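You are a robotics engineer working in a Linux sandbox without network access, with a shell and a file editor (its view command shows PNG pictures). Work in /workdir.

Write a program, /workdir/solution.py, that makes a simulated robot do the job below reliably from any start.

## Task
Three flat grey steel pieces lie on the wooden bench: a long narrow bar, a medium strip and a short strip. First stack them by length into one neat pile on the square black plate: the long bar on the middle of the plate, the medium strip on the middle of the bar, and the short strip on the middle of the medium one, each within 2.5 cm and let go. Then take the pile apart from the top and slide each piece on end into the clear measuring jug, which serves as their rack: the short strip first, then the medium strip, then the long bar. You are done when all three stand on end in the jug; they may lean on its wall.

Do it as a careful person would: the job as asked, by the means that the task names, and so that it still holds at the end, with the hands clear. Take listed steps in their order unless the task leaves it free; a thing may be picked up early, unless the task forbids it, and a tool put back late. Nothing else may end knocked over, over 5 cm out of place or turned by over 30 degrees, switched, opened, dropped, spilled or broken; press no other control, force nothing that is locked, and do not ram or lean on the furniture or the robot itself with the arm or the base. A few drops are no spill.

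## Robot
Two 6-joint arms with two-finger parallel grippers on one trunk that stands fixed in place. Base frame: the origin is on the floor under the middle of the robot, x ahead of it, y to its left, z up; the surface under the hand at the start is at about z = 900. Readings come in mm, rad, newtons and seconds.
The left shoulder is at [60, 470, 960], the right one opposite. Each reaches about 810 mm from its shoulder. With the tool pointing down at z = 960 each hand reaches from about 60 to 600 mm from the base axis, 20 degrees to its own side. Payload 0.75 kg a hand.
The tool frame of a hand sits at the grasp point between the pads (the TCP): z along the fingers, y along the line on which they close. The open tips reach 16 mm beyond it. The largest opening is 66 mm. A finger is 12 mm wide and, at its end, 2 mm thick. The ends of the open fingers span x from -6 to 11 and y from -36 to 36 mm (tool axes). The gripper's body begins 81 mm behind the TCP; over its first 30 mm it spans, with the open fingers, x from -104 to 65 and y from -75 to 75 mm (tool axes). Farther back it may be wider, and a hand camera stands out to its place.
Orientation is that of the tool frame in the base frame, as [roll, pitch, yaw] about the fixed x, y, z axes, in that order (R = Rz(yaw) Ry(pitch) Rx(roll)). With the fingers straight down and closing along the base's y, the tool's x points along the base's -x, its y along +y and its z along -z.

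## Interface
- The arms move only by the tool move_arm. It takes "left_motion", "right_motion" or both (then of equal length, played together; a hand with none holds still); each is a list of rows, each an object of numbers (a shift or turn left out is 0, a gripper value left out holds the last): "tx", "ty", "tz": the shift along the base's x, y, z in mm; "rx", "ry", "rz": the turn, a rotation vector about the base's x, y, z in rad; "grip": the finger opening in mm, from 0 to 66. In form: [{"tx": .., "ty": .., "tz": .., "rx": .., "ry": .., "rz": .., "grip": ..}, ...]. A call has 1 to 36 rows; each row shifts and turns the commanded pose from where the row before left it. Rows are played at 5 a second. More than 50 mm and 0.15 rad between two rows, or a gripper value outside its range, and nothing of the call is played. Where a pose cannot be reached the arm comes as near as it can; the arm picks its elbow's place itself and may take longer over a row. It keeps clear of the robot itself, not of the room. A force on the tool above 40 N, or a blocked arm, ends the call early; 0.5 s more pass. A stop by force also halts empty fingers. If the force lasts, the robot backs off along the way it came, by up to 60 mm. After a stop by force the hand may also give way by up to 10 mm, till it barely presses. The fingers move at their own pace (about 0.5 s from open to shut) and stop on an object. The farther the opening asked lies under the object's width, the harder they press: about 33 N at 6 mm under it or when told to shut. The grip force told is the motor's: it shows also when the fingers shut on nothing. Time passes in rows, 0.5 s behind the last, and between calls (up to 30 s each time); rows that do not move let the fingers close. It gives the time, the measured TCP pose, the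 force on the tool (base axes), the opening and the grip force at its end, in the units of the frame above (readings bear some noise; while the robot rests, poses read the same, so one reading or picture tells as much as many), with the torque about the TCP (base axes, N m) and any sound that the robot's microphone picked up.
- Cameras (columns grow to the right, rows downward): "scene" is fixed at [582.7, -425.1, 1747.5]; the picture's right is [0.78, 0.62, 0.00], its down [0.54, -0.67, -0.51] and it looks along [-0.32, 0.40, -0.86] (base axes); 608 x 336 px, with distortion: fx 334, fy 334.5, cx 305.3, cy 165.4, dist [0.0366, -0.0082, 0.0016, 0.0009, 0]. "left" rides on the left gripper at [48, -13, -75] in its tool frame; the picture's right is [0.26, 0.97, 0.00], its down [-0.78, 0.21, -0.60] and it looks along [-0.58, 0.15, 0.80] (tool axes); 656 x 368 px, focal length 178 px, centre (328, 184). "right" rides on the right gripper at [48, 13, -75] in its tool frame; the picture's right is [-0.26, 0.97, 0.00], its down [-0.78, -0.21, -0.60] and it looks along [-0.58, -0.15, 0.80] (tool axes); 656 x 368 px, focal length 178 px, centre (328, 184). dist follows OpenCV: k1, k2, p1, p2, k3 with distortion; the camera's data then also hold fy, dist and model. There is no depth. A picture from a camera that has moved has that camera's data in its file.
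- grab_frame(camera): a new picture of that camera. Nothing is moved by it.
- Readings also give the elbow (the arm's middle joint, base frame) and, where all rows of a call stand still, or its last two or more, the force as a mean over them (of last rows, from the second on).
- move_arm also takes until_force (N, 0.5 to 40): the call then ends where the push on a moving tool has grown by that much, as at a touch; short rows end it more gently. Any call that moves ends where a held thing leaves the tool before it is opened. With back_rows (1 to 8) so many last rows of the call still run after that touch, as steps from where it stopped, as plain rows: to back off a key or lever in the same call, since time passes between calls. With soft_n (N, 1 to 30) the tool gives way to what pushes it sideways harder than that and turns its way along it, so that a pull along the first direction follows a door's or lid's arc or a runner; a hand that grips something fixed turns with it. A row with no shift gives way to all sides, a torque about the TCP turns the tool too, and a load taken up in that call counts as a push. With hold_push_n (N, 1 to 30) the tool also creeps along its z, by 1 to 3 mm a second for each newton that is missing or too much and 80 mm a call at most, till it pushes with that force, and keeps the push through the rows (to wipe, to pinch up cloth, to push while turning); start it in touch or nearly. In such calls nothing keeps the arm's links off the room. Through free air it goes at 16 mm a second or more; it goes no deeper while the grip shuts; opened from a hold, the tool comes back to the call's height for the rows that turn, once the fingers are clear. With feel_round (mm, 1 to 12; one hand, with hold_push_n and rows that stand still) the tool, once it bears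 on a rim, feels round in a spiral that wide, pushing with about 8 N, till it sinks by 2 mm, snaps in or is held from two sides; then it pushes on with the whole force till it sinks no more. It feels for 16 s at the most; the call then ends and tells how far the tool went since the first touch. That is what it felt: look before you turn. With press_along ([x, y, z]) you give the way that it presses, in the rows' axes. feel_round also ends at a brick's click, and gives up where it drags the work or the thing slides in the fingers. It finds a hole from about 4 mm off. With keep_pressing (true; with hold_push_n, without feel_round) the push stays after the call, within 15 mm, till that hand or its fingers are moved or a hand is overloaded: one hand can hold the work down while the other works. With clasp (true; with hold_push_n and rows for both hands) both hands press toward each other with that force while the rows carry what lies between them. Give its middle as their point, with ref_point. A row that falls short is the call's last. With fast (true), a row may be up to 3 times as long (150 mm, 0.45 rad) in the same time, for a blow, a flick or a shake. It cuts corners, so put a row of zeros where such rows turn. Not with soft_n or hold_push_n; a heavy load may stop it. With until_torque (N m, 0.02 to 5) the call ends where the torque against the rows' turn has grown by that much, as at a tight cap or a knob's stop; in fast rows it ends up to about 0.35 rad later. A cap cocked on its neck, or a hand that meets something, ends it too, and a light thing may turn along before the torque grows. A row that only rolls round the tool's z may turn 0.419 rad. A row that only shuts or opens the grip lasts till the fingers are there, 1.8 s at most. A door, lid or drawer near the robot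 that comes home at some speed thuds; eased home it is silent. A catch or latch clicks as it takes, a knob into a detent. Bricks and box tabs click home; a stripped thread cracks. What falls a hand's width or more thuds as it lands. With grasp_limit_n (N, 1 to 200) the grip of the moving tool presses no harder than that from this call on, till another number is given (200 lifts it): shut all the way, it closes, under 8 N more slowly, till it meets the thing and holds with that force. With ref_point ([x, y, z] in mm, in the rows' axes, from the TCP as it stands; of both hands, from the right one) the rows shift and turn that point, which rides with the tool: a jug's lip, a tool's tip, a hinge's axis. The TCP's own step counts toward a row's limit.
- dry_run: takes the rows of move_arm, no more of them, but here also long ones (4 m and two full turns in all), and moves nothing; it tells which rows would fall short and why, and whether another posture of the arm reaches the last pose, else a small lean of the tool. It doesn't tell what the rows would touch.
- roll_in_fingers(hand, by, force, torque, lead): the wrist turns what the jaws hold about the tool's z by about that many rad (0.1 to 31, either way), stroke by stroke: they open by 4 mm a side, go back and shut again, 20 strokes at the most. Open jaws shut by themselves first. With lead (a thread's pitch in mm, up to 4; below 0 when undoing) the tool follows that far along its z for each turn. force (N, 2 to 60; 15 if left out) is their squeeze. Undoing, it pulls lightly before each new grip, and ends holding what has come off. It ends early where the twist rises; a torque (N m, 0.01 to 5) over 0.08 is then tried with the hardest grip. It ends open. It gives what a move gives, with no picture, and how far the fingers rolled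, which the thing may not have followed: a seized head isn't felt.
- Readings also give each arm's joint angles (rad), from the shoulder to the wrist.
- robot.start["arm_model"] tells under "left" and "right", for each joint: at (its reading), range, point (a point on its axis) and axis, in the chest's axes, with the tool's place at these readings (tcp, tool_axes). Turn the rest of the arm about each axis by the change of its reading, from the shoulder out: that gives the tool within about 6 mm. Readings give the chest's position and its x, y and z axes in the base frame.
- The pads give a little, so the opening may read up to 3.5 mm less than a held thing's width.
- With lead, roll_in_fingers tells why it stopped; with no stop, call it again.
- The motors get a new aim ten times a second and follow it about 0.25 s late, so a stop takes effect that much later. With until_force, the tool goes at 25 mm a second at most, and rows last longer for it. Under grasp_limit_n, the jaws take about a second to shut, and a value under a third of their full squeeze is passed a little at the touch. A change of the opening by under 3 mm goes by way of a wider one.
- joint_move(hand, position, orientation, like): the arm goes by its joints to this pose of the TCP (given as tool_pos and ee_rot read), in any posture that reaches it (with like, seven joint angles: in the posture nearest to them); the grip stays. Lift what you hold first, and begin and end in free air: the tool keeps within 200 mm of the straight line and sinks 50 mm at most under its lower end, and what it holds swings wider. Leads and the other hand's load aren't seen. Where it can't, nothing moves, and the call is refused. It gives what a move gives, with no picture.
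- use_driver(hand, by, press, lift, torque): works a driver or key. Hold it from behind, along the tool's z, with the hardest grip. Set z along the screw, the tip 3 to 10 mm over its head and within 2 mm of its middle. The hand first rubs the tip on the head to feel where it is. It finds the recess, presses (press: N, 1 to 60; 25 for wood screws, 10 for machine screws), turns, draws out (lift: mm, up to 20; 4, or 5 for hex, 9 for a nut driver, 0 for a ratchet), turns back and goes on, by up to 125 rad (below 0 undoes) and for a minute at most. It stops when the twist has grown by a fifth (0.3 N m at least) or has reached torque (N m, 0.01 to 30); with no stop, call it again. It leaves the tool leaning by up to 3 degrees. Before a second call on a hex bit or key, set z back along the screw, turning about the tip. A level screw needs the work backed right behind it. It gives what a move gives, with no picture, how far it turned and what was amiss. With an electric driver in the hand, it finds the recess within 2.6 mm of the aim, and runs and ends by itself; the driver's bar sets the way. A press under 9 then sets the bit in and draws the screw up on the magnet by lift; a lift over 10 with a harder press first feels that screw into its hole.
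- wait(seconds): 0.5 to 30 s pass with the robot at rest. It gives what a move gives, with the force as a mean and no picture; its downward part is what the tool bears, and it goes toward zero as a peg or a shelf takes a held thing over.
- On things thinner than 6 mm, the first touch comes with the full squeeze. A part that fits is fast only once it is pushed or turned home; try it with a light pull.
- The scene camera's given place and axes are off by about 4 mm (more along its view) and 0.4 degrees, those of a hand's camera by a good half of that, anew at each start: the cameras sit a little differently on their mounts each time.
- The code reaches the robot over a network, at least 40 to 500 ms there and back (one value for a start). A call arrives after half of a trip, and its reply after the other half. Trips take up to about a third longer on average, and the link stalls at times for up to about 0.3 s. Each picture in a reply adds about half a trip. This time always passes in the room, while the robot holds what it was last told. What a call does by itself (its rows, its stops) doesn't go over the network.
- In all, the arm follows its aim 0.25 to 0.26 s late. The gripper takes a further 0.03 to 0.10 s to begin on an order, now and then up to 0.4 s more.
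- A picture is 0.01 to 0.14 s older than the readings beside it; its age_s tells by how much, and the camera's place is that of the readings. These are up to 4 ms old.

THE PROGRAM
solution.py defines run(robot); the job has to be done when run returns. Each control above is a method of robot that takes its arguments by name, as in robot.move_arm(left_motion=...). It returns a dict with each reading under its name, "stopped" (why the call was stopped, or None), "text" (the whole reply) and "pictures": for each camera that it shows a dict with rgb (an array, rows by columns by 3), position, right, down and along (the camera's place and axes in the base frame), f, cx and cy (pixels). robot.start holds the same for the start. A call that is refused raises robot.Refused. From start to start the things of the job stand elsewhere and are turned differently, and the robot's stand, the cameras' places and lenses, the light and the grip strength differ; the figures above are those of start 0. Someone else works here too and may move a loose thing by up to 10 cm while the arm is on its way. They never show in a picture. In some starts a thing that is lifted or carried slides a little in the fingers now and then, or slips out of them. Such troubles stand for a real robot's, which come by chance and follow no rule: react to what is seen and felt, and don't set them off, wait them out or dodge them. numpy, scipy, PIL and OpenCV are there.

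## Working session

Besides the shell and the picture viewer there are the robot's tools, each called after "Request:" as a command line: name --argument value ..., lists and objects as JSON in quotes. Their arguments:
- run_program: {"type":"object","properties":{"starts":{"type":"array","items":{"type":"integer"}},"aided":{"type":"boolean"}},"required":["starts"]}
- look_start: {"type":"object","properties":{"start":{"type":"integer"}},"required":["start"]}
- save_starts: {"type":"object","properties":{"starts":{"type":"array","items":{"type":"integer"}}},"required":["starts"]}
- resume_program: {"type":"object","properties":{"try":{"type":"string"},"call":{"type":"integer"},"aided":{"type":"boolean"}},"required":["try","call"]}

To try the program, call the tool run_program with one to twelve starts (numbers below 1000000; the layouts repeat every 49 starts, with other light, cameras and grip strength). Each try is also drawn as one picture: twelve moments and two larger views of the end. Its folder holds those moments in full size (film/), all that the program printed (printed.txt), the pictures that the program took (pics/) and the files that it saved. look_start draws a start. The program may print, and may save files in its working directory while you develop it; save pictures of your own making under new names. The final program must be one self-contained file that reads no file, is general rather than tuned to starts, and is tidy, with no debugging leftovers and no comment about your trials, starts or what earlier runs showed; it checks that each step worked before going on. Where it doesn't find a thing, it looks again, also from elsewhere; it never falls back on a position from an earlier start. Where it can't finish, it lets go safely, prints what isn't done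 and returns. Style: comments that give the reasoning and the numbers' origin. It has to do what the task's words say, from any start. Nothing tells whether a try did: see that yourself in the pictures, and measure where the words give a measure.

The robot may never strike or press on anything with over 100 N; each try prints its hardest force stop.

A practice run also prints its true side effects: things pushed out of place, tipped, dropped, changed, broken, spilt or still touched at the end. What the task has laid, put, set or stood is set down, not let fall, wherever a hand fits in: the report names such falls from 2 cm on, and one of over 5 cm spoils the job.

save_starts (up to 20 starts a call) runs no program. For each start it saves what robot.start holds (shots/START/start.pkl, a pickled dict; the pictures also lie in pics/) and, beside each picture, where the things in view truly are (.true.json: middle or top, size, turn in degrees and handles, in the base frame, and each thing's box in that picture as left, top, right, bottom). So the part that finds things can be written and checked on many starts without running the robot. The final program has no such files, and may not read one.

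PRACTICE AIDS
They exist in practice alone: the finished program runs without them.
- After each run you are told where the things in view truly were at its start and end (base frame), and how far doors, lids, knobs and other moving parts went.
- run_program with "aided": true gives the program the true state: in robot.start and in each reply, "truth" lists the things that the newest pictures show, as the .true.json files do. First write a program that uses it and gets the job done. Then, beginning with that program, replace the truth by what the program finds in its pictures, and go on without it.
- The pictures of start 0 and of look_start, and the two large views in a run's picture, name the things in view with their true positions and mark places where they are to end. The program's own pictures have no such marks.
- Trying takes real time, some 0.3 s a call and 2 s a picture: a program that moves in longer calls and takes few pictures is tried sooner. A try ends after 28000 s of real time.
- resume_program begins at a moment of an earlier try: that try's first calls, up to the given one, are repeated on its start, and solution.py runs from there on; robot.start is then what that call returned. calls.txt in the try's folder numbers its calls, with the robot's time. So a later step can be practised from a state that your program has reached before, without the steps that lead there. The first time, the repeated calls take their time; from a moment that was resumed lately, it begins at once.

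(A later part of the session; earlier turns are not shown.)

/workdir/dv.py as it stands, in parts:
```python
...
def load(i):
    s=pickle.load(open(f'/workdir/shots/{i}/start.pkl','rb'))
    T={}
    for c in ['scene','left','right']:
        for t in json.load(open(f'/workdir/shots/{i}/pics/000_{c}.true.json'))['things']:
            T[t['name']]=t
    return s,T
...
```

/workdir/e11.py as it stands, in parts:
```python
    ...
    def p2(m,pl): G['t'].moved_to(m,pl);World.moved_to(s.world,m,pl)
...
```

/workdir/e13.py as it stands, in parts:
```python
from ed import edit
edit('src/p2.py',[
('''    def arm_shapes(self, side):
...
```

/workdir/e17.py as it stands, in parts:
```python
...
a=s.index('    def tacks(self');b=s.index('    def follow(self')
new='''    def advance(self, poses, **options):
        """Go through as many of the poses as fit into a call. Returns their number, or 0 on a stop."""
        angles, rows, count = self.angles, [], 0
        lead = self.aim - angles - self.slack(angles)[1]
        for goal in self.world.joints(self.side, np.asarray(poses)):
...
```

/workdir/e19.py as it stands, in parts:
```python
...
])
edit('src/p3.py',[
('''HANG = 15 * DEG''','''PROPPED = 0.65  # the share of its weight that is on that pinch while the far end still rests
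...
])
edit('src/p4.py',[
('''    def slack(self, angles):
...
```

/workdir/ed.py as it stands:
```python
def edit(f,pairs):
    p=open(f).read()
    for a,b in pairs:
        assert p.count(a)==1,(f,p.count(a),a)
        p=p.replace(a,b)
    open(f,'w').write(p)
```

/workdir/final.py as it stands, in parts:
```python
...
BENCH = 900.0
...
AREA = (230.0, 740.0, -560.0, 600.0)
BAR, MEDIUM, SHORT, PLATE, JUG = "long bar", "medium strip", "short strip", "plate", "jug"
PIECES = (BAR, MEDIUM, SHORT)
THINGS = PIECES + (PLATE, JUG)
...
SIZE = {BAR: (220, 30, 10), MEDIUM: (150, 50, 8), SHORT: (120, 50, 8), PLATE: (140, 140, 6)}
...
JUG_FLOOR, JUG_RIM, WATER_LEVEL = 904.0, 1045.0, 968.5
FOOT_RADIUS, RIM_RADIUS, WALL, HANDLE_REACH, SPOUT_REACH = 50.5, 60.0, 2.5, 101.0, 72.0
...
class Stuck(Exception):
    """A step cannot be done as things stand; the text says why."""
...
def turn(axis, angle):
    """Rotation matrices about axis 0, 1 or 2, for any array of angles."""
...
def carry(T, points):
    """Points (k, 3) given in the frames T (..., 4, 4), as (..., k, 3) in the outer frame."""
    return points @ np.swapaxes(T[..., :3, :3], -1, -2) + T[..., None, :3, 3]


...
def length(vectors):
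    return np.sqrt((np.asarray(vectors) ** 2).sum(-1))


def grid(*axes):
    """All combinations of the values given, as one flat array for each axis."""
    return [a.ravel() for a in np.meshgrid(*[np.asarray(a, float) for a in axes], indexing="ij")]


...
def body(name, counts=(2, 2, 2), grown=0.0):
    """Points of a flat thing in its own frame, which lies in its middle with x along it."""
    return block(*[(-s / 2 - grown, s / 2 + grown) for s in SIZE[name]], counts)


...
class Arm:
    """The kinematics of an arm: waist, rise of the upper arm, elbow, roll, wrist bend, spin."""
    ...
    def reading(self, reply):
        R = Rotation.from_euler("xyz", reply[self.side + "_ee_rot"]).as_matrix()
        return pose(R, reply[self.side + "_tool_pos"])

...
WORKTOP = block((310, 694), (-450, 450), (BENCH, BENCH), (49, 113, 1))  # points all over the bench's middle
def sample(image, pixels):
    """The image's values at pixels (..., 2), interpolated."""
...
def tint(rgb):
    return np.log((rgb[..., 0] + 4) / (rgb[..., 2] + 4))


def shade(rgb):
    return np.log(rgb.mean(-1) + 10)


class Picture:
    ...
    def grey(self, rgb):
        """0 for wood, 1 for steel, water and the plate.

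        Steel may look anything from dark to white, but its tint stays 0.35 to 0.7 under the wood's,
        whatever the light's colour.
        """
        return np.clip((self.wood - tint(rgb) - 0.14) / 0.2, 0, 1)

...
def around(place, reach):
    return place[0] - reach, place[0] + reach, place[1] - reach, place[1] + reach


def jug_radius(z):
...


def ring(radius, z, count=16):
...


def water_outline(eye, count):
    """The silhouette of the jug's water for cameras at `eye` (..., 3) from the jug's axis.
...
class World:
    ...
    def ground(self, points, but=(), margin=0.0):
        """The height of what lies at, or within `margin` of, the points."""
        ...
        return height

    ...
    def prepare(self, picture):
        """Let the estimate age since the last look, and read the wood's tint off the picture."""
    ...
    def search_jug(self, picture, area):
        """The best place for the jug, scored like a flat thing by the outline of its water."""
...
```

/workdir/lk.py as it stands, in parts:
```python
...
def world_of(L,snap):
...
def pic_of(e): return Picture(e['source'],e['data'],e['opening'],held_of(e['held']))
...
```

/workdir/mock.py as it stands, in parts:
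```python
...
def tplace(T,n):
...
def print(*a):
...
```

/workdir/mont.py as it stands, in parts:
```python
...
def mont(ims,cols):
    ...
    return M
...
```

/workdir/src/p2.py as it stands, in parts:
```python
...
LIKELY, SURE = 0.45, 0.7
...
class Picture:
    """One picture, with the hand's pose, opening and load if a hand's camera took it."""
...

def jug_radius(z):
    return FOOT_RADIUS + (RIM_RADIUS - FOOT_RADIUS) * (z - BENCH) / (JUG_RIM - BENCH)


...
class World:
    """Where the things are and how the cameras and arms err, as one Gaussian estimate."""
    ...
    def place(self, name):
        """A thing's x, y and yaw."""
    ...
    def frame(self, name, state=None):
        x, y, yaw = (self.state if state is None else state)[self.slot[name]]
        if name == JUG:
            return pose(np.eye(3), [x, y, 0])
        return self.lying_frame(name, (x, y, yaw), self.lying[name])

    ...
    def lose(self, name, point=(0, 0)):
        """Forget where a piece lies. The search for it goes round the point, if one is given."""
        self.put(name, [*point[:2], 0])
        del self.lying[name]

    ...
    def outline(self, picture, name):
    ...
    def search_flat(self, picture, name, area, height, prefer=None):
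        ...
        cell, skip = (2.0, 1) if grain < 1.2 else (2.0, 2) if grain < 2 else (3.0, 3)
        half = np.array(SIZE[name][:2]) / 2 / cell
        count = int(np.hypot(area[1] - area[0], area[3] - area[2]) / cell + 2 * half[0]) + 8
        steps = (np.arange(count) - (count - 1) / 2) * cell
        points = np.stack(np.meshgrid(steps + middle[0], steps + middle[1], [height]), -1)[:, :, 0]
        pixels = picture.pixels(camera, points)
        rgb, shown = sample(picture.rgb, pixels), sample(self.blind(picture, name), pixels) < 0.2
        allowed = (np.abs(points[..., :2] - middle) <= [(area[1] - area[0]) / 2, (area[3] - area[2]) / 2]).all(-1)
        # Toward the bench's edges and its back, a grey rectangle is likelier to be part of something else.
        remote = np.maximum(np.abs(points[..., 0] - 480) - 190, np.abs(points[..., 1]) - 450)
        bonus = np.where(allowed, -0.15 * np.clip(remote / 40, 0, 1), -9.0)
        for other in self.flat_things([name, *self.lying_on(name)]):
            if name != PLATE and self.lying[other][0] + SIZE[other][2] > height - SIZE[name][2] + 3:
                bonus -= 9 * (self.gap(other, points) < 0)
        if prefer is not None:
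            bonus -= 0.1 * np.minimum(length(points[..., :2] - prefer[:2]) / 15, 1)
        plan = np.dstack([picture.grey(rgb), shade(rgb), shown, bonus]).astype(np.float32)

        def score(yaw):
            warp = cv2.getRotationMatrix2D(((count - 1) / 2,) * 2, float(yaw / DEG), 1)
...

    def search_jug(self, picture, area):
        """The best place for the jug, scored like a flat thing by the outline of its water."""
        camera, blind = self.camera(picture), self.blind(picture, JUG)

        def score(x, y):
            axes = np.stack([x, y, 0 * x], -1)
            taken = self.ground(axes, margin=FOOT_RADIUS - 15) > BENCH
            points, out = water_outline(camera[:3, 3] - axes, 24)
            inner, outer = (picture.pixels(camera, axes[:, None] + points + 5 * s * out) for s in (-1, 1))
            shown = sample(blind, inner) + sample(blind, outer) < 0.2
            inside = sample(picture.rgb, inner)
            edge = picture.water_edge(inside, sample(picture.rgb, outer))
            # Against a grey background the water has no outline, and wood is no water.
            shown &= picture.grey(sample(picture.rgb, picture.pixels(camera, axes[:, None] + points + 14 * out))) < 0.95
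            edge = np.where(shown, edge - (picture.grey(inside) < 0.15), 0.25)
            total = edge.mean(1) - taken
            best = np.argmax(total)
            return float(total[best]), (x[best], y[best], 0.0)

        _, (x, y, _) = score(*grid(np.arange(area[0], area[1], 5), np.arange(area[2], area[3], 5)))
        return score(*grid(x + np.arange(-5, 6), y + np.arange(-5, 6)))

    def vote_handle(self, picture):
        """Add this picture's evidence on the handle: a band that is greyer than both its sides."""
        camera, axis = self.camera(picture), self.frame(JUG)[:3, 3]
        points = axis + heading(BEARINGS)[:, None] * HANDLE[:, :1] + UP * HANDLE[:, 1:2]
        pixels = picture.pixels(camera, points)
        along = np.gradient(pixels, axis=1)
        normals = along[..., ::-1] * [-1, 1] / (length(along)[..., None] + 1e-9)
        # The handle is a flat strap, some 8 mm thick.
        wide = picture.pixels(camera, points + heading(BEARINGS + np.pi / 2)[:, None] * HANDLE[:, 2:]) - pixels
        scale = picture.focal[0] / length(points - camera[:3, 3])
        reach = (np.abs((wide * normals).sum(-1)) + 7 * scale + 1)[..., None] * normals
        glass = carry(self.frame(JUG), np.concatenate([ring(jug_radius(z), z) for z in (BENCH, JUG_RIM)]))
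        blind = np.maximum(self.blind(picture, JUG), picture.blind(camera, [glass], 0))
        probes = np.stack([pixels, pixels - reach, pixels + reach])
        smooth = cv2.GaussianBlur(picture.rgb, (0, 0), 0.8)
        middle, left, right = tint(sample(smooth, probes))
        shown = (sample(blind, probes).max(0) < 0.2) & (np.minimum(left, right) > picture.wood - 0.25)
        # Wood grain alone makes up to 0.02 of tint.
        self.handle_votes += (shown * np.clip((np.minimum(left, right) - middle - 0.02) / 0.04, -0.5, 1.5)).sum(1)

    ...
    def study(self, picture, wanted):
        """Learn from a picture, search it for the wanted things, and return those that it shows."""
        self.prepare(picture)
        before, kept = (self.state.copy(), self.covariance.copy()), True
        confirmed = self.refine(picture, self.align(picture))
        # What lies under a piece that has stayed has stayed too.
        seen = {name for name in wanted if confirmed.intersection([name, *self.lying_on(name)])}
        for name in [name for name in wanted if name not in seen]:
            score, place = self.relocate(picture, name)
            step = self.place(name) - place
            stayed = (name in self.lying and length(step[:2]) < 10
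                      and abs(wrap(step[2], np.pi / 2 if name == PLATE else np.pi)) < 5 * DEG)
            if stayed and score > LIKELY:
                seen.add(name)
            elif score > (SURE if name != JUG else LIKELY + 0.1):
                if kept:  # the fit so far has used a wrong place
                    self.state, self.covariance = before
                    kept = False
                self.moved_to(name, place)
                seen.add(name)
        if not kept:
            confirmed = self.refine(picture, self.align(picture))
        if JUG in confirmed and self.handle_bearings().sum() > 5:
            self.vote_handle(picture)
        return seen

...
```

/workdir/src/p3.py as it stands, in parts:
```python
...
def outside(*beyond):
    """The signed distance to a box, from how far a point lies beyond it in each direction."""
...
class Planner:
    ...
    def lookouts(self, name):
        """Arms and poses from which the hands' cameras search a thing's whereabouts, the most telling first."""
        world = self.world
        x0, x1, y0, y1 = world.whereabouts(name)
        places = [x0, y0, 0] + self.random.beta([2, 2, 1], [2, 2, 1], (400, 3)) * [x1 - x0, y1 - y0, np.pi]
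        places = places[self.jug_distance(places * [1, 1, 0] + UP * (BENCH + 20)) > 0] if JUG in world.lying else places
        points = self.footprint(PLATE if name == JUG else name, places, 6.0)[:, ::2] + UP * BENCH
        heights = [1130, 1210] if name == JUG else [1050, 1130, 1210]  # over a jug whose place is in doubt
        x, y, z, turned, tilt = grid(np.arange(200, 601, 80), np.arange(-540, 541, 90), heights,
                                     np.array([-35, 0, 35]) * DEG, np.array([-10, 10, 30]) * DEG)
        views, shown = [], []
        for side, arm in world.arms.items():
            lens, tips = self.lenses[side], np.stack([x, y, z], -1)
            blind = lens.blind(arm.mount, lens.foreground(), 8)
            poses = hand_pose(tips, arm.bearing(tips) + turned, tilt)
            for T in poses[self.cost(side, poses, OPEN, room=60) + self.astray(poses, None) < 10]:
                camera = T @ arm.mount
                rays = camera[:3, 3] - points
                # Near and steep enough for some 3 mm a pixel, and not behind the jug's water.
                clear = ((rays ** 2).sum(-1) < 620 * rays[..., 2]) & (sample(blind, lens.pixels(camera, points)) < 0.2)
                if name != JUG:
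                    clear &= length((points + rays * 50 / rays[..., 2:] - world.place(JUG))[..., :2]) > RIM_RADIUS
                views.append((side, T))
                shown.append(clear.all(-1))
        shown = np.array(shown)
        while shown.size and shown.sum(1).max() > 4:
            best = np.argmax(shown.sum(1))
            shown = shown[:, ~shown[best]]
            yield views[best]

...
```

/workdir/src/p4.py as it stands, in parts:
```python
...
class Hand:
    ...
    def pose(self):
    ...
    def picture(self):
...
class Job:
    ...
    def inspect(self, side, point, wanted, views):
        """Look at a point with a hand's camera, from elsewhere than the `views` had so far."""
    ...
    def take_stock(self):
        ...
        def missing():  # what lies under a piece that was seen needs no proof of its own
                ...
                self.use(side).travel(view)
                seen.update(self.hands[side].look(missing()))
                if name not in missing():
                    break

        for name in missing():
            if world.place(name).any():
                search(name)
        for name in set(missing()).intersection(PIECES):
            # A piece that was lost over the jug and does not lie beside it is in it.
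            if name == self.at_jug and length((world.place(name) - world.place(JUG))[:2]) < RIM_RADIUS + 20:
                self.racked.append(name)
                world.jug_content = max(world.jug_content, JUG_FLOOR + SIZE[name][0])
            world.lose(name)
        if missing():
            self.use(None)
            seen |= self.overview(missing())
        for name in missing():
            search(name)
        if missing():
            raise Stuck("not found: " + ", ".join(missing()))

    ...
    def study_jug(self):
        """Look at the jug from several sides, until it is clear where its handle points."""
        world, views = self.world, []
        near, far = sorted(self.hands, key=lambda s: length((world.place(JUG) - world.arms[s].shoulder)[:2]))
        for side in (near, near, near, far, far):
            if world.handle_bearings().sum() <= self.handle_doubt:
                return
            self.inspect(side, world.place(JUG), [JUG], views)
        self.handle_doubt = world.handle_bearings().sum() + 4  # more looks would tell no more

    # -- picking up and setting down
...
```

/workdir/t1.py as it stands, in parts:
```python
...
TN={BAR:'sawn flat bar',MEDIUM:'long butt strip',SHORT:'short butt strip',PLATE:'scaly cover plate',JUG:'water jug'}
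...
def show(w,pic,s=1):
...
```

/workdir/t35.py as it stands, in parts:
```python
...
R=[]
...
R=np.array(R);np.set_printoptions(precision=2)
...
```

View /workdir/dev/a.png

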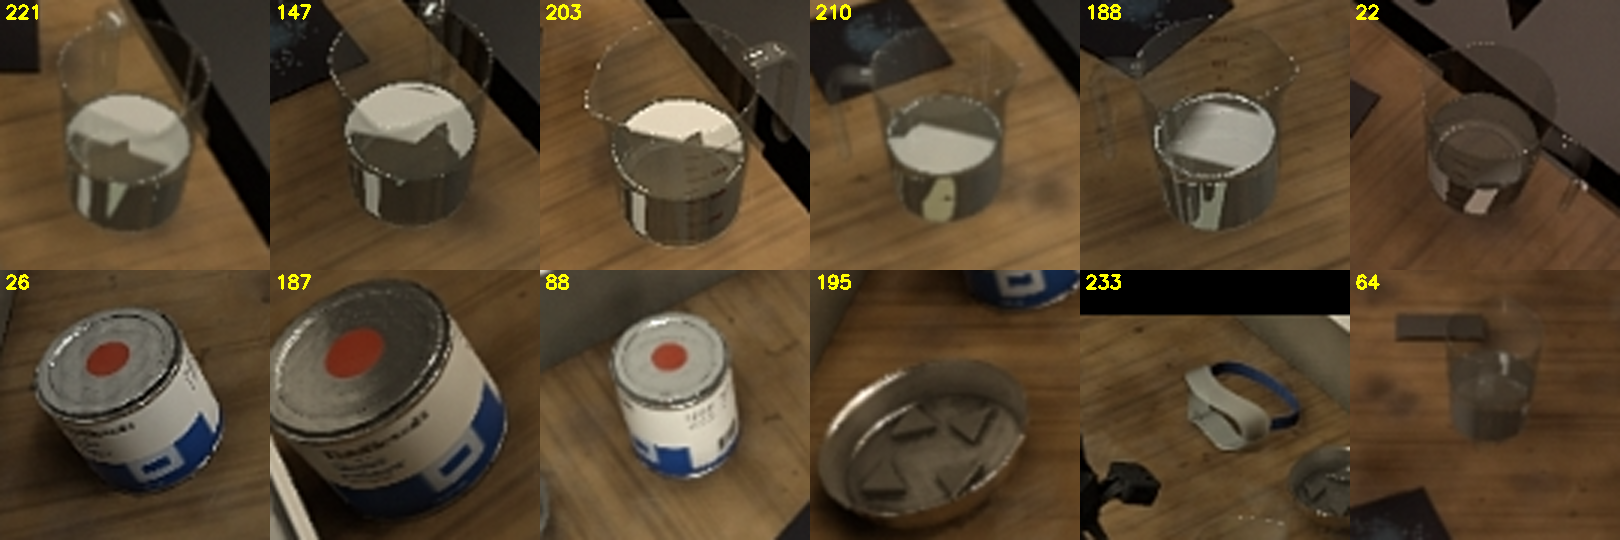

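```bash
cd /workdir && export OMP_NUM_THREADS=1 && cat > jugnew.py <<'EOF'
def light_of(w,pic):
    pixels = pic.pixels(w.camera(pic), WORKTOP)
    free = (sample(w.blind(pic, None), pixels) < 0.2) & (w.ground(WORKTOP, margin=10) == BENCH)
    pic.light=np.median(shade(sample(pic.rgb, pixels[free]) if free.sum() > 30 else pic.rgb))
def parts(self,picture,x,y,blind=None):
    camera=self.camera(picture);blind=self.blind(picture,JUG) if blind is None else blind
    axes=np.stack([x,y,0*x],-1)
    def probe(points):
        pixels=picture.pixels(camera,axes[:,None]+points);return sample(picture.rgb,pixels),sample(blind,pixels)<0.2
    points,out=water_outline(camera[:3,3]-axes,24);radius=jug_radius(WATER_LEVEL)-2
    (brim,a),(beside,b),(beyond,_),(side,d)=probe(ring(radius-5,WATER_LEVEL,24)),probe(points+5*out),probe(points+14*out),probe(points-9*out)
    middle,c=probe(np.concatenate([ring(radius*s,WATER_LEVEL,n) for s,n in((.2,3),(.5,8),(.75,13))]))
    shown=a&b&(picture.grey(beyond)<.95)
    edge=np.clip((tint(beside)-tint(brim)-.05)/.15,-1,1)
    drop=picture.wood-tint(middle);rel=shade(middle)-picture.light
    return dict(edge=edge,shown=shown,vis=a&b,drop=drop,rel=rel,c=c,blue=(d&(picture.wood-tint(side)>1.05)).mean(1))
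def score_of(p,x,y):
    edge=np.where(p['shown'],p['edge'],.25).mean(1)
    watery=np.clip((p['drop']-.12)/.1,0,1)*np.clip((p['rel']+.65)/.2,0,1)
    inside=np.where(p['c'],watery,.8).mean(1)-2*p['blue']
    return edge,inside
def search(self,picture,area,pen=1.,away=None):
    blind=self.blind(picture,JUG)
    def score(x,y):
        e,i=score_of(parts(self,picture,x,y,blind),x,y)
        total=e-pen*(1-i)-(self.ground(np.stack([x,y,0*x],-1),margin=FOOT_RADIUS-15)>BENCH)
        if away is not None: total=total-9*(np.hypot(x-away[0],y-away[1])<90)
        b=np.argmax(total);return float(total[b]),x[b],y[b],e[b],i[b]
    _,x,y,_,_=score(*grid(np.arange(area[0],area[1],5),np.arange(area[2],area[3],5)))
    return score(*grid(x+np.arange(-5,6),y+np.arange(-5,6)))
EOF
cat > t37.py <<'EOF'
exec(open('lk.py').read().split("if __name__=='__main__':\n    a=")[0]);exec(open('jugnew.py').read())
S=pickle.load(open('dev/juglooks.pkl','rb'));R=[]
for n,(r,k,st,e) in enumerate(S):
    if e['T'][TN[JUG]]['tilt']>5: continue
    w=world_of(dict(start=st),e['after']);pic=pic_of(e)
    w.looked_from={};w.prepare(pic);light_of(w,pic);P=tplace(e['T'],JUG);cam=w.camera(pic);ax=np.array([P[0],P[1],0])
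    pts,out=water_outline(cam[:3,3]-ax,24);vis=1-sample(w.blind(pic,JUG),pic.pixels(cam,ax+pts)).mean()
    t=search(w,pic,around(P,15));f=search(w,pic,AREA if n%2 else around(P,170),away=P);old=w.search_jug(pic,around(P,15))
    R.append((r,k,e['source'],vis,w.jug_content,old[0],t[0],t[3],t[4],t[1]-P[0],t[2]-P[1],*f))
pickle.dump(R,open('dev/r37.pkl','wb'))
fmt=lambda r:' '.join(f'{x:.2f}' if isinstance(x,float) and abs(x)<2 else f'{x:.0f}' if isinstance(x,float) else str(x) for x in r)
print('true');[print(fmt(r[:11])) for r in sorted([r for r in R if r[3]>.7],key=lambda r:r[6])[:30]]
print('false');[print(fmt(r[:5]+r[6:7]+r[11:])) for r in sorted(R,key=lambda r:-r[11])[:20]]
EOF
(python t35.py > dev/o35.txt &) ; python t37.py; sleep 20; cat dev/o35.txt
```

```text
true
020_start36 43 scene 1.0 1124 0.39 0.36 0.79944724 0.56 -3 5
028_start137 36 scene 0.89469403 968 0.32 0.42 0.44855747 0.98 6 15
017_start0 49 scene 1.0 1124 0.35 0.43 0.8165493 0.61 -7 5
020_start36 33 scene 1.0 1054 0.38 0.45 0.779728 0.67 1.00 1.00
020_start36 38 scene 0.89713544 1054 0.37 0.46 0.68847877 0.77 4 -1.00
020_start36 41 scene 0.875 1054 0.37 0.49 0.6991225 0.79 3 -2
017_start32 58 scene 1.0 1124 0.79 0.50 0.7794032 0.72 11 -16
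028_start100 40 scene 0.875 1054 0.81 0.53 0.6885814 0.84 4 -8
011_start13 31 left 0.7083334 968 0.64 0.57 0.625 0.94 -9 3
019_start41 8 right 0.93774414 968 0.82 0.57 0.6401637 0.93 4 -5
020_start41 8 right 0.9510091 968 0.82 0.57 0.6438918 0.93 4 -6
018_start1 43 scene 1.0 1124 0.80 0.58 0.8290449 0.75 -4 15
018_start6 55 scene 0.8255208 1054 0.63 0.58 0.78079885 0.80 -1.00 -3
028_start110 42 scene 1.0 1124 0.63 0.60 0.8214553 0.78 -3 -9
018_start6 57 scene 0.9039714 1124 0.63 0.60 0.8326709 0.77 -3 -5
020_start36 40 right 0.8333333 1054 0.67 0.61 0.6960848 0.92 1.00 7
018_start17 81 scene 1.0 1124 0.78 0.61 0.82124954 0.79 -5 -5
028_start110 40 scene 1.0 1054 0.67 0.62 0.71043986 0.91 -2 -1.00
028_start107 44 scene 0.875 1054 0.77 0.63 0.83967406 0.79 -6 -6
020_start17 63 scene 1.0 1124 0.86 0.64 0.8788944 0.77 -3 -9
028_start107 46 scene 1.0 1124 0.68 0.65 0.9146667 0.73 -7 -9
017_start32 56 scene 1.0 1054 0.88 0.66 0.875 0.79 12 -13
028_start115 58 scene 1.0 1124 0.86 0.69 0.8209215 0.87 7 -6
013_start13 36 scene 0.9583333 968 0.62 0.69 0.85091084 0.84 -5 -3
020_start41 6 left 0.7916667 968 0.72 0.69 0.71035075 0.98 -2 -2
028_start110 35 scene 1.0 1054 0.72 0.69 0.7982257 0.90 -4 -7
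019_start41 6 left 0.8333333 968 0.72 0.69 0.70331985 0.99 -7 -3
011_start0 38 right 1.0 968 0.72 0.70 0.7016023 1.00 -10 -2
011_start0 45 scene 1.0 968 0.55 0.70 0.78742486 0.91 1.00 -1.00
017_start32 48 scene 1.0 1054 0.87 0.71 0.8586444 0.85 12 -12
false
018_start41 7 left 0.875 968 0.83 0.79 542 -565 0.79105115 1.00
028_start115 58 scene 1.0 1124 0.69 0.78 739 421 0.7785261 1.00
028_start115 0 scene 1.0 968 0.94 0.78 734 417 0.77638596 1.00
028_start115 35 scene 1.0 1045 0.90 0.78 738 421 0.77569175 1.00
028_start115 46 scene 1.0 1054 0.85 0.76 739 422 0.76000077 1.00
013_start13 5 left 1.0 968 0.97 0.75 738 18 0.7532256 1.00
020_start38 48 scene 1.0 968 0.88 0.75 740 -24 0.75056416 1.00
028_start99 48 scene 1.0 1124 0.72 0.75 736 -26 0.75028783 1.00
018_start6 5 left 0.875 968 0.91 0.75 699 26 0.7502691 1.00
013_start5 5 left 1.0 968 1.00 0.75 705 52 0.75 1.00
028_start99 41 scene 1.0 1054 0.79 0.75 737 -29 0.74997896 1.00
028_start99 34 scene 1.0 1045 0.90 0.75 736 -29 0.74986506 1.00
017_start32 5 left 0.875 968 0.88 0.75 730 -46 0.7498493 1.00
020_start38 0 scene 1.0 968 0.90 0.75 740 -28 0.7464927 1.00
020_start38 72 scene 1.0 968 0.89 0.75 740 -24 0.7460477 1.00
020_start38 24 scene 1.0 968 0.90 0.75 740 -24 0.74566555 1.00
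017_start0 33 scene 0.8725586 1045 0.91 0.74 738 -40 0.8125 0.93
019_start0 0 scene 1.0 968 1.00 0.74 737 -40 0.81162554 0.93
028_start137 5 left 0.0 968 0.05 0.74 726 20 0.7400487 1.00
013_start0 0 scene 1.0 968 1.00 0.74 737 -39 0.8119829 0.93
true
[[148.     0.22   0.15   0.34   0.81   3.     6.  ]
 [ 46.     0.46   0.44   0.56   0.88  -4.    -1.  ]
 [193.     0.44   0.54   0.55   0.98   3.    10.  ]
 [142.     0.54   0.6    0.65   0.96  -4.    15.  ]
 [ 71.     0.75   0.69   0.74   0.95   2.    -2.  ]
 [  4.     0.69   0.77   0.8    0.97  15.     2.  ]
 [242.     1.     0.82   0.82   1.    12.   -13.  ]
 [ 22.     1.     0.83   0.83   1.     7.    -2.  ]
 [233.     1.     0.83   0.83   1.    15.    15.  ]
 [ 38.     1.     0.89   0.89   1.    -7.    -1.  ]
 [ 86.     1.     0.91   0.91   1.     1.     0.  ]
 [ 53.     0.85   0.91   0.91   1.    14.    -1.  ]
 [ 12.     1.     0.91   0.91   1.     7.     0.  ]
 [ 60.     1.     0.91   0.91   1.     2.    -4.  ]
 [ 90.     1.     0.91   0.91   1.    -6.    -2.  ]
 [ 47.     1.     0.92   0.92   1.     0.    -1.  ]
 [ 64.     1.     0.92   0.92   1.    -7.    -1.  ]
 [ 44.     0.83   0.92   0.92   1.    15.    -2.  ]
 [168.     1.     0.92   0.92   1.     2.    -2.  ]
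 [ 54.     1.     0.93   0.93   1.    -3.   -15.  ]
 [183.     1.     0.93   0.93   1.     4.    -8.  ]
 [  6.     1.     0.93   0.93   1.    -7.     1.  ]]
false
[[233.     0.83   0.89 710.   437.     0.89   1.  ]
 [ 37.     1.     0.81 740.    12.     0.81   1.  ]
 [ 26.     0.99   0.81 734.    54.     0.81   1.  ]
 [173.     0.99   0.81 738.    70.     0.81   1.  ]
 [206.     0.95   0.81 728.    41.     0.81   1.  ]
 [219.     0.99   0.8  736.    58.     0.8    1.  ]
 [ 59.     0.97   0.8  736.    64.     0.8    1.  ]
 [162.     1.     0.8  736.    65.     0.8    1.  ]
 [193.     0.54   0.8  734.   -27.     0.8    1.  ]
 [214.     1.     0.8  726.    62.     0.8    1.  ]
 [227.     1.     0.8  732.    22.     0.8    1.  ]
 [ 94.     0.99   0.8  732.    22.     0.8    1.  ]
 [186.     0.95   0.79 729.    -3.     0.79   1.  ]
 [ 88.     0.96   0.79 738.    -8.     0.79   1.  ]
 [228.     1.     0.79 740.   -42.     0.79   1.  ]
 [215.     0.97   0.79 373.   -39.     0.79   1.  ]
 [ 39.     1.     0.79 737.    -5.     0.79   1.  ]
 [195.     0.95   0.79 740.   252.     0.81   0.98]
 [ 48.     1.     0.79 739.    65.     0.79   1.  ]
 [242.     0.82   0.78 393.   -10.     0.81   0.97]
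 [ 92.     0.97   0.77 740.   -19.     0.78   0.99]
 [174.     0.97   0.77 737.   -49.     0.77   1.  ]]
[ 6.4  12.81 21.63] [0.9  0.97 1.  ]
```

```bash
cd /workdir && export OMP_NUM_THREADS=1 && mkdir -p bak/c9 && cp src/*.py bak/c9/ && cat > e20.py <<'EOF'
from ed import edit
s=open('src/p2.py').read()
old=s[s.index('    def search_jug(self'):s.index('    def vote_handle')]
edit('src/p2.py',[(old,'''    def search_jug(self, picture, area, prefer=None):
        """The best place for the jug, with its score: 1 for a grey disc of water that ends all round.

        The wall under the water's surface may mirror the wood, so the colours are compared across it.
        """
        camera, blind = self.camera(picture), self.blind(picture, JUG)
        radius = jug_radius(WATER_LEVEL) - WALL
        disc = np.concatenate([ring(radius * share, WATER_LEVEL, n) for share, n in ((0.2, 3), (0.5, 8), (0.75, 13))])

        def score(x, y):
            axes = np.stack([x, y, 0 * x], -1)
            points, out = water_outline(camera[:3, 3] - axes, 24)
            pixels = picture.pixels(camera, axes[:, None] + np.stack(np.broadcast_arrays(
                disc, ring(radius - 5, WATER_LEVEL, 24), points + 5 * out, points + 14 * out)))
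            (middle, brim, beside, beyond), shown = sample(picture.rgb, pixels), sample(blind, pixels) < 0.2
            # Against a grey background the water has no outline. What is hidden scores a little.
            edge = np.where(shown[1] & shown[2] & (picture.grey(beyond) < 0.95),
                            np.clip((tint(beside) - tint(brim) - 0.05) / 0.15, -1, 1), 0.25)
            dry = np.where(shown[0], 1 - np.minimum(2 * picture.grey(middle), 1), 0.2)
            # A tin or a dish at the back of the bench scores up to 0.9, the jug itself from 0.8.
            total = (edge - dry).mean(1) - 0.35 * remoteness(axes) - (self.ground(axes, margin=FOOT_RADIUS - 15) > BENCH)
            if prefer is not None:
                total -= 0.1 * np.minimum(np.hypot(x - prefer[0], y - prefer[1]) / 30, 1)
            best = np.argmax(total)
            return float(total[best]), (x[best], y[best], 0.0)

        _, (x, y, _) = score(*grid(np.arange(area[0], area[1], 5), np.arange(area[2], area[3], 5)))
        return score(*grid(x + np.arange(-5, 6), y + np.arange(-5, 6)))

'''),
('''        # Toward the bench's edges and its back, a grey rectangle is likelier to be part of something else.
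        remote = np.maximum(np.abs(points[..., 0] - 480) - 190, np.abs(points[..., 1]) - 450)
        bonus = np.where(allowed, -0.15 * np.clip(remote / 40, 0, 1), -9.0)
''','''        bonus = np.where(allowed, -0.15 * remoteness(points), -9.0)
'''),
('''def jug_radius(z):''','''def remoteness(points):
    """0 amid the bench, 1 toward its edges and back, where a grey shape is likelier to be something else."""
    return np.clip(np.maximum(np.abs(points[..., 0] - 480) - 190, np.abs(points[..., 1]) - 450) / 40, 0, 1)


def jug_radius(z):'''),
('''        if name == JUG:
            return self.search_jug(picture, area)
''','''        if name == JUG:
            return self.search_jug(picture, area, place if known else None)
'''),
('(SURE if name != JUG else LIKELY + 0.1)','SURE - 0.1 * (name == JUG)'),
('if JUG in confirmed and self.handle','if JUG in confirmed | seen and self.handle'),
])
edit('src/p3.py',[('''heights = [1130, 1210] if name == JUG else [1050, 1130, 1210]  # over a jug whose place is in doubt''',
'''heights = [1050, 1130, 1210][name == JUG or JUG not in world.lying:]  # over a jug whose place is in doubt''')])
edit('src/p4.py',[('''        world, views = self.world, []
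        near, far =''','''        world, views, seen = self.world, [], set()
        near, far ='''),
('''                return
            self.inspect(side, world.place(JUG), [JUG], views)
''','''                return
            seen |= self.inspect(side, world.place(JUG), [JUG], views)
            if len(views) > 1 and not seen:
                world.lose(JUG)
                raise Stuck("the jug does not stand where it seemed to")
'''),
])
EOF
python e20.py && grep -n "jug_distance\|JUG in\|JUG not in\|place(JUG)" src/p3.py && sed -n 1,135p src/p3.py
```

```text
67:    def jug_distance(self, points, hollow=False):
70:        if JUG not in world.lying:  # not found yet: keep above the height of its rim
98:        return np.minimum.reduce([self.jug_distance(carry(T, points), hollow).min(-1),
99:                                  self.jug_distance(carry(T, HAND_BODY)).min(-1),
100:                                  self.jug_distance(links).min(-1) - 38])  # the links' radius
180:        cost = over(self.jug_distance(points).min(-1), 25, 3)
371:        yaws = self.world.arms[side].bearing(self.world.place(JUG)) + np.arange(-4, 5) * 12 * DEG
404:        places = places[self.jug_distance(places * [1, 1, 0] + UP * (BENCH + 20)) > 0] if JUG in world.lying else places
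406:        heights = [1050, 1130, 1210][name == JUG or JUG not in world.lying:]  # over a jug whose place is in doubt
420:                    clear &= length((points + rays * 50 / rays[..., 2:] - world.place(JUG))[..., :2]) > RIM_RADIUS


# ---------------------------------------------------------------------------------- planning

# Costs are counted so that LIMIT is what cannot be done, and a second handling costs RELAY.
LIMIT, RELAY = 100.0, 40.0
TILTS = np.arange(-20, 46, 5) * DEG
HOVER = 45.0  # how far back along the fingers the hand stops for a last look
# On a pile the fingertips stay this far above a piece below that they could pinch as well.
SPARE = 2.5
# How far from its end a piece is pinched to let it swivel. More is safer against slipping, but the
# fingers then go deeper into the jug, and the weight has less leverage.
INSET = {SHORT: 20.0, MEDIUM: 28.0, BAR: 55.0}
PROPPED = 0.65  # the share of its weight that is on that pinch while the far end still rests
HANG = 15 * DEG  # how far short of the vertical the pads' friction leaves a piece that hangs
# Where a piece's foot and the pinch on it go, from the jug's axis away from the hand. Down the middle
# the fingers have most room, and at this lean each piece settles against the far wall. The foot of
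# the next one slides down its face, swivelling in the fingers, so that they come to lean like books.
# A hand that has to tilt far needs the pinch farther on, or its fingers would meet the near rim.
FOOT, PINCHES = -12.0, (8.0, 18.0, 28.0)
# The gripper's rail, the housing ahead of it, and the camera behind.
HAND_BODY = np.concatenate([block((-25, 25), (-75, 75), (-81, -115), (2, 7, 2)),
                            block((-104, -60), (-25, 25), (-81, -135), (2, 3, 2)),
                            block((42, 65), (-30, 30), (-68, -111), (2, 3, 2))])
CAMERA_EDGE = block((65, 65), (-30, 30), (-68, -68), (1, 3, 1))  # the body's lowest part under a tilt


def over(value, easy, limit):
    """A cost that is 0 up to `easy` and reaches LIMIT at `limit`."""
    return LIMIT * np.maximum((value - easy) / (limit - easy), 0) ** 2


def outside(*beyond):
    """The signed distance to a box, from how far a point lies beyond it in each direction."""
    return np.sqrt(sum(np.maximum(b, 0) ** 2 for b in beyond)) + np.minimum(np.maximum.reduce(beyond), 0)


def finger_points(opening):
    """Points along the fingers' outer edges."""
    z = np.arange(16, -66, -9.0)
    x0, x1, _, y = (np.interp(-z, -FINGER[:, 0], FINGER[:, k]) for k in range(1, 5))
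    return np.concatenate([np.stack([x, side * (opening / 2 + y), z], -1) for x in (x0, x1) for side in (-1, 1)])


def backed_off(T, distance):
    return shifted(T, -np.asarray(distance)[..., None] * T[..., :3, 2])


def pinch(place, height, flip, tilt, offset):
    """The pose that pinches a piece `offset` ahead of its middle with the fingertips at `height`."""
    yaw = place[..., 2] + flip
    T = hand_pose(place * [1, 1, 0] + heading(yaw) * np.asarray(offset)[..., None], yaw, tilt, Held.TIPS)
    return shifted(T, UP * (height - tip_height(T))[..., None])


class Planner:
    """Chooses grips, places and ways by what they cost in reach and in room around the jug."""

    def __init__(self, world, pictures):
        self.world = world
        self.lenses = {source: Picture(source, data) for source, data in pictures.items()}
        self.random = np.random.default_rng(0)
        self.bare = None  # where the bench is free, in squares of 10 mm

    # -- single poses

    def jug_distance(self, points, hollow=False):
        """How far points are from the jug; with `hollow`, points that belong inside it or over it."""
        world = self.world
        if JUG not in world.lying:  # not found yet: keep above the height of its rim
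            return outside(points[..., 2] - JUG_RIM, 200 - points[..., 0])
        x, y, z = np.moveaxis(points - world.frame(JUG)[:3, 3], -1, 0)
        radius = np.hypot(x, y)
        wall = radius - jug_radius(np.minimum(z, JUG_RIM))
        if hollow:  # fingers that come to rest on the rim just end the way down a little early
            distance = outside(-wall - WALL, z - JUG_RIM)
            return np.maximum(distance, distance / 2)
        distance = outside(wall, z - max(JUG_RIM, world.jug_content))
        aside = np.abs(wrap(BEARINGS[:, None] - BEARINGS[world.handle_bearings()])).min(1)
        index = np.round(np.arctan2(y, x) / BEARINGS[1]).astype(int)
        for half_turns, reach, low, high in ((0, HANDLE_REACH, 930, 1041), (1, SPOUT_REACH, 1025, JUG_RIM)):
            k = (index + half_turns * len(BEARINGS) // 2) % len(BEARINGS)
            out = radius * np.cos(aside)[k]
            distance = np.minimum(distance, outside(np.maximum(out - reach, RIM_RADIUS - out),
                                                    radius * np.sin(aside)[k] - 12, np.maximum(z - high, low - z)))
        return distance

    def room(self, side, T, opening, held=None, hollow=False):
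        """The least distance of the hand, its load and the arm from the jug."""
        arm = self.world.arms[side]
        points = finger_points(opening)
        if held:
            points = np.concatenate([points, carry(held.frame, body(held.name, (9, 2, 1)))])
        wrist, elbow = arm.wrist(T)[..., None, :], arm.elbow(arm.joints(T))[..., None, :]
        links = np.concatenate([wrist + np.linspace(0, 1, 9)[:, None] * (elbow - wrist),
                                wrist + np.array([[35.0], [70.0]]) * T[..., None, :3, 2],
                                elbow + np.array([[0.15], [0.3], [0.45]]) * (arm.shoulder - elbow)], -2)
        return np.minimum.reduce([self.jug_distance(carry(T, points), hollow).min(-1),
                                  self.jug_distance(carry(T, HAND_BODY)).min(-1),
                                  self.jug_distance(links).min(-1) - 38])  # the links' radius

    def strain(self, side, T):
        """The cost of coming near a joint's stop, a straight wrist or a straight elbow.

        With the elbow bent by under 45 degrees, friction alone reads as nearly the 40 N that stop a move.
        """
        arm = self.world.arms[side]
        _, rise, elbow, roll, bend, spin = np.moveaxis(self.world.joints(side, T), -1, 0) / DEG
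        to_wrist = arm.wrist(T) - arm.shoulder
        return (over(rise, 18, 10.5) + over(elbow, 52, 20) + over(elbow, 28, 21) + over(elbow, 135, 155)
                + over(length(to_wrist), arm.upper + arm.fore - 5, arm.upper + arm.fore + 15)
                + over(length(to_wrist[..., :2]), 150, 80) + over(bend, 28, 12) + over(bend, 114, 125)
                + over(np.abs(roll), 110, 160) + over(np.abs(spin), 120, 168))

    def overload(self, side, T, load):
        """The cost of a load that the shoulder can barely lift there, or only lower."""
        return 25 * np.maximum(self.world.arms[side].burden(T, load) - LIFTS + 0.5, 0)

    def cost(self, side, T, opening, held=None, hollow=False, room=28.0):
        cost = np.array(self.strain(side, T))
        near = cost < 4 * LIMIT  # the rest is out of the question anyway
        cost[near] += over(self.room(side, T[near], opening, held, hollow), room, -5 if hollow else 2)
        lowest = carry(T[near], CAMERA_EDGE)
        cost[near] += over((lowest[..., 2] - self.world.ground(lowest)).min(-1), 5, -5)
        if held:  # the pads hold 0.09 N m or more, which is the bar's weight 18 mm off them
            cost += over(length((T[..., :3, :3] @ (held.frame[:3, 3] - Held.TIPS))[..., :2]), 14, 40)
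            cost += self.overload(side, T, WEIGHT[held.name])
        return cost

    def hovering(self, side, T, opening, held=None):
        """The cost of poses that the hand comes to along its fingers."""
        return np.maximum(self.cost(side, T, opening, held), self.cost(side, backed_off(T, HOVER), opening, held))

    # -- grips and places
```

```bash
cd /workdir && export OMP_NUM_THREADS=1 && cat > e21.py <<'EOF'
from ed import edit
edit('src/p3.py',[('''heights = [1050, 1130, 1210][name == JUG or JUG not in world.lying:]  # over''','''heights = [1130, 1210] if name == JUG else [1050, 1130, 1210]  # over'''),
('''        if JUG not in world.lying:  # not found yet: keep above the height of its rim
            return outside(points[..., 2] - JUG_RIM, 200 - points[..., 0])
''','''        top = max(JUG_RIM, world.jug_content)
        if JUG not in world.lying:  # not found yet: keep above its height
            return outside(points[..., 2] - top, 200 - points[..., 0])
'''),
('outside(wall, z - max(JUG_RIM, world.jug_content))','outside(wall, z - top)'),
])
edit('src/p2.py',[('"""Forget where a piece lies. The search','"""Forget where a thing is. The search')])
edit('src/p4.py',[('''        for name in set(missing()).intersection(PIECES):
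            # A piece that was lost over the jug and does not lie beside it is in it.
            if name == self.at_jug and length((world.place(name) - world.place(JUG))[:2]) < RIM_RADIUS + 20:
                self.racked.append(name)
                world.jug_content = max(world.jug_content, JUG_FLOOR + SIZE[name][0])
            world.lose(name)
        if missing():
''','''        # A piece that was lost over the jug and does not lie beside it is in it.
        name = self.at_jug
        if name in missing() and length((world.place(name) - world.place(JUG))[:2]) < RIM_RADIUS + 20:
            self.racked.append(name)
            world.jug_content = max(world.jug_content, JUG_FLOOR + SIZE[name][0])
            world.lose(name)
        if self.pile_was_built and PLATE in missing():  # it has served its purpose
            wanted.remove(PLATE)
        for name in missing():
            world.lose(name)
        if missing():
''')])
EOF
python e21.py && cat > t35.py <<'EOF'
exec(open('t1.py').read().split("if __name__")[0])
import os
ids=sorted(int(x) for x in os.listdir('shots') if x.isdigit())[int(sys.argv[1])::2]
R=[]
for i in ids:
    s,T=load(i)
    w=World({h:Arm(h,s) for h in('left','right')});w.readings={h:a.reading(s) for h,a in w.arms.items()}
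    pic=Picture('scene',s['pictures']['scene']);sc={};rl=w.relocate
    def f(p,n):
        r=rl(p,n);sc[n]=r[0];return r
    w.relocate=f;t0=time.time()
    seen=w.study(pic,[PLATE,SHORT,MEDIUM,BAR,JUG]);cam=w.camera(pic);bl=w.blind(pic,None);out=[]
    for n in THINGS:
        if TN[n] not in T: 
            if n in seen: out.append(f'{n} seen but not in view {w.place(n)}')
            continue
        P=tplace(T,n);vis=1-sample(bl,pic.pixels(cam,carry(pose(turn(2,P[2]),[P[0],P[1],905]),body(n,(8,4,1),10)) if n!=JUG else ring(55,960)+P*[1,1,0])).mean()
        e=length((w.place(n)-P)[:2])
        if n in seen and e>25: out.append(f'WRONG {n} {sc[n]:.2f} vis {vis:.2f} err {e:.0f} {w.place(n)}')
        elif n not in seen and vis>.9: out.append(f'unseen {n} {sc[n]:.2f} vis {vis:.2f}')
    if out: print(i,out,flush=True)
    R.append((sc[JUG],time.time()-t0))
print(np.percentile(R,[0,5,50,100],axis=0).round(2).tolist())
EOF
(timeout 560 python t35.py 0 > dev/o35a.txt &) ; timeout 560 python t35.py 1; sleep 10; cat dev/o35a.txt
```

```text
3 ['WRONG medium strip 0.75 vis 0.38 err 705 [720.4 427.9   1.7]']
25 ['unseen medium strip 0.62 vis 0.94']
61 ['unseen short strip 0.62 vis 0.91']
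63 ['WRONG medium strip 0.75 vis 0.64 err 266 [ 463.6 -196.3    1.6]']
148 ['WRONG jug 0.60 vis 0.06 err 193 [446.6  91.8   0. ]']
168 ['unseen plate 0.65 vis 0.91']
172 ['unseen plate 0.67 vis 0.94']
178 ['WRONG medium strip 0.73 vis 0.62 err 787 [714.3 432.1   1.6]']
0 ['unseen medium strip 0.65 vis 0.94', 'WRONG short strip 0.72 vis 0.88 err 588 [ 484.2 -311.2    3.1]']
28 ['unseen long bar 0.62 vis 1.00', 'unseen medium strip 0.62 vis 0.90']
60 ['WRONG long bar 0.76 vis 0.78 err 169 [356.  -59.    1.9]', 'unseen plate 0.66 vis 0.94', 'WRONG jug 0.68 vis 0.55 err 48 [392. 113.   0.]']
165 ['unseen medium strip 0.65 vis 0.92', 'unseen plate 0.70 vis 0.94']
193 ['WRONG jug 0.61 vis 0.69 err 294 [365.   1.   0.]']
```

```bash
cd /workdir && export OMP_NUM_THREADS=1 && cat > t38.py <<'EOF'
exec(open('t1.py').read().split("if __name__")[0])
import os
ims=[]
for i in map(int,sys.argv[1:]):
    s,T=load(i)
    w=World({h:Arm(h,s) for h in('left','right')});w.readings={h:a.reading(s) for h,a in w.arms.items()}
    pic=Picture('scene',s['pictures']['scene']);seen=w.study(pic,[PLATE,SHORT,MEDIUM,BAR,JUG]);im=show(w,pic,1.3);cv2.putText(im,str(i),(5,18),0,.6,(0,255,255),2);ims.append(im)
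cv2.imwrite('dev/a.png',mont(ims,2))
P={n:[] for n in THINGS}
for i in range(49):
    s,T=load(i)
    for n in THINGS:
        if TN[n] in T: P[n].append(tplace(T,n)[:2])
for n in THINGS: print(n,np.min(P[n],0),np.max(P[n],0))
EOF
python t38.py 3 178 63 28 60 148
```

```text
long bar [ 335. -369.] [640. -10.]
medium strip [ 318. -441.] [ 562. -107.]
short strip [301. 171.] [607. 481.]
plate [ 316. -218.] [612. 143.]
jug [310.8  16.2] [610.3 327.4]
```

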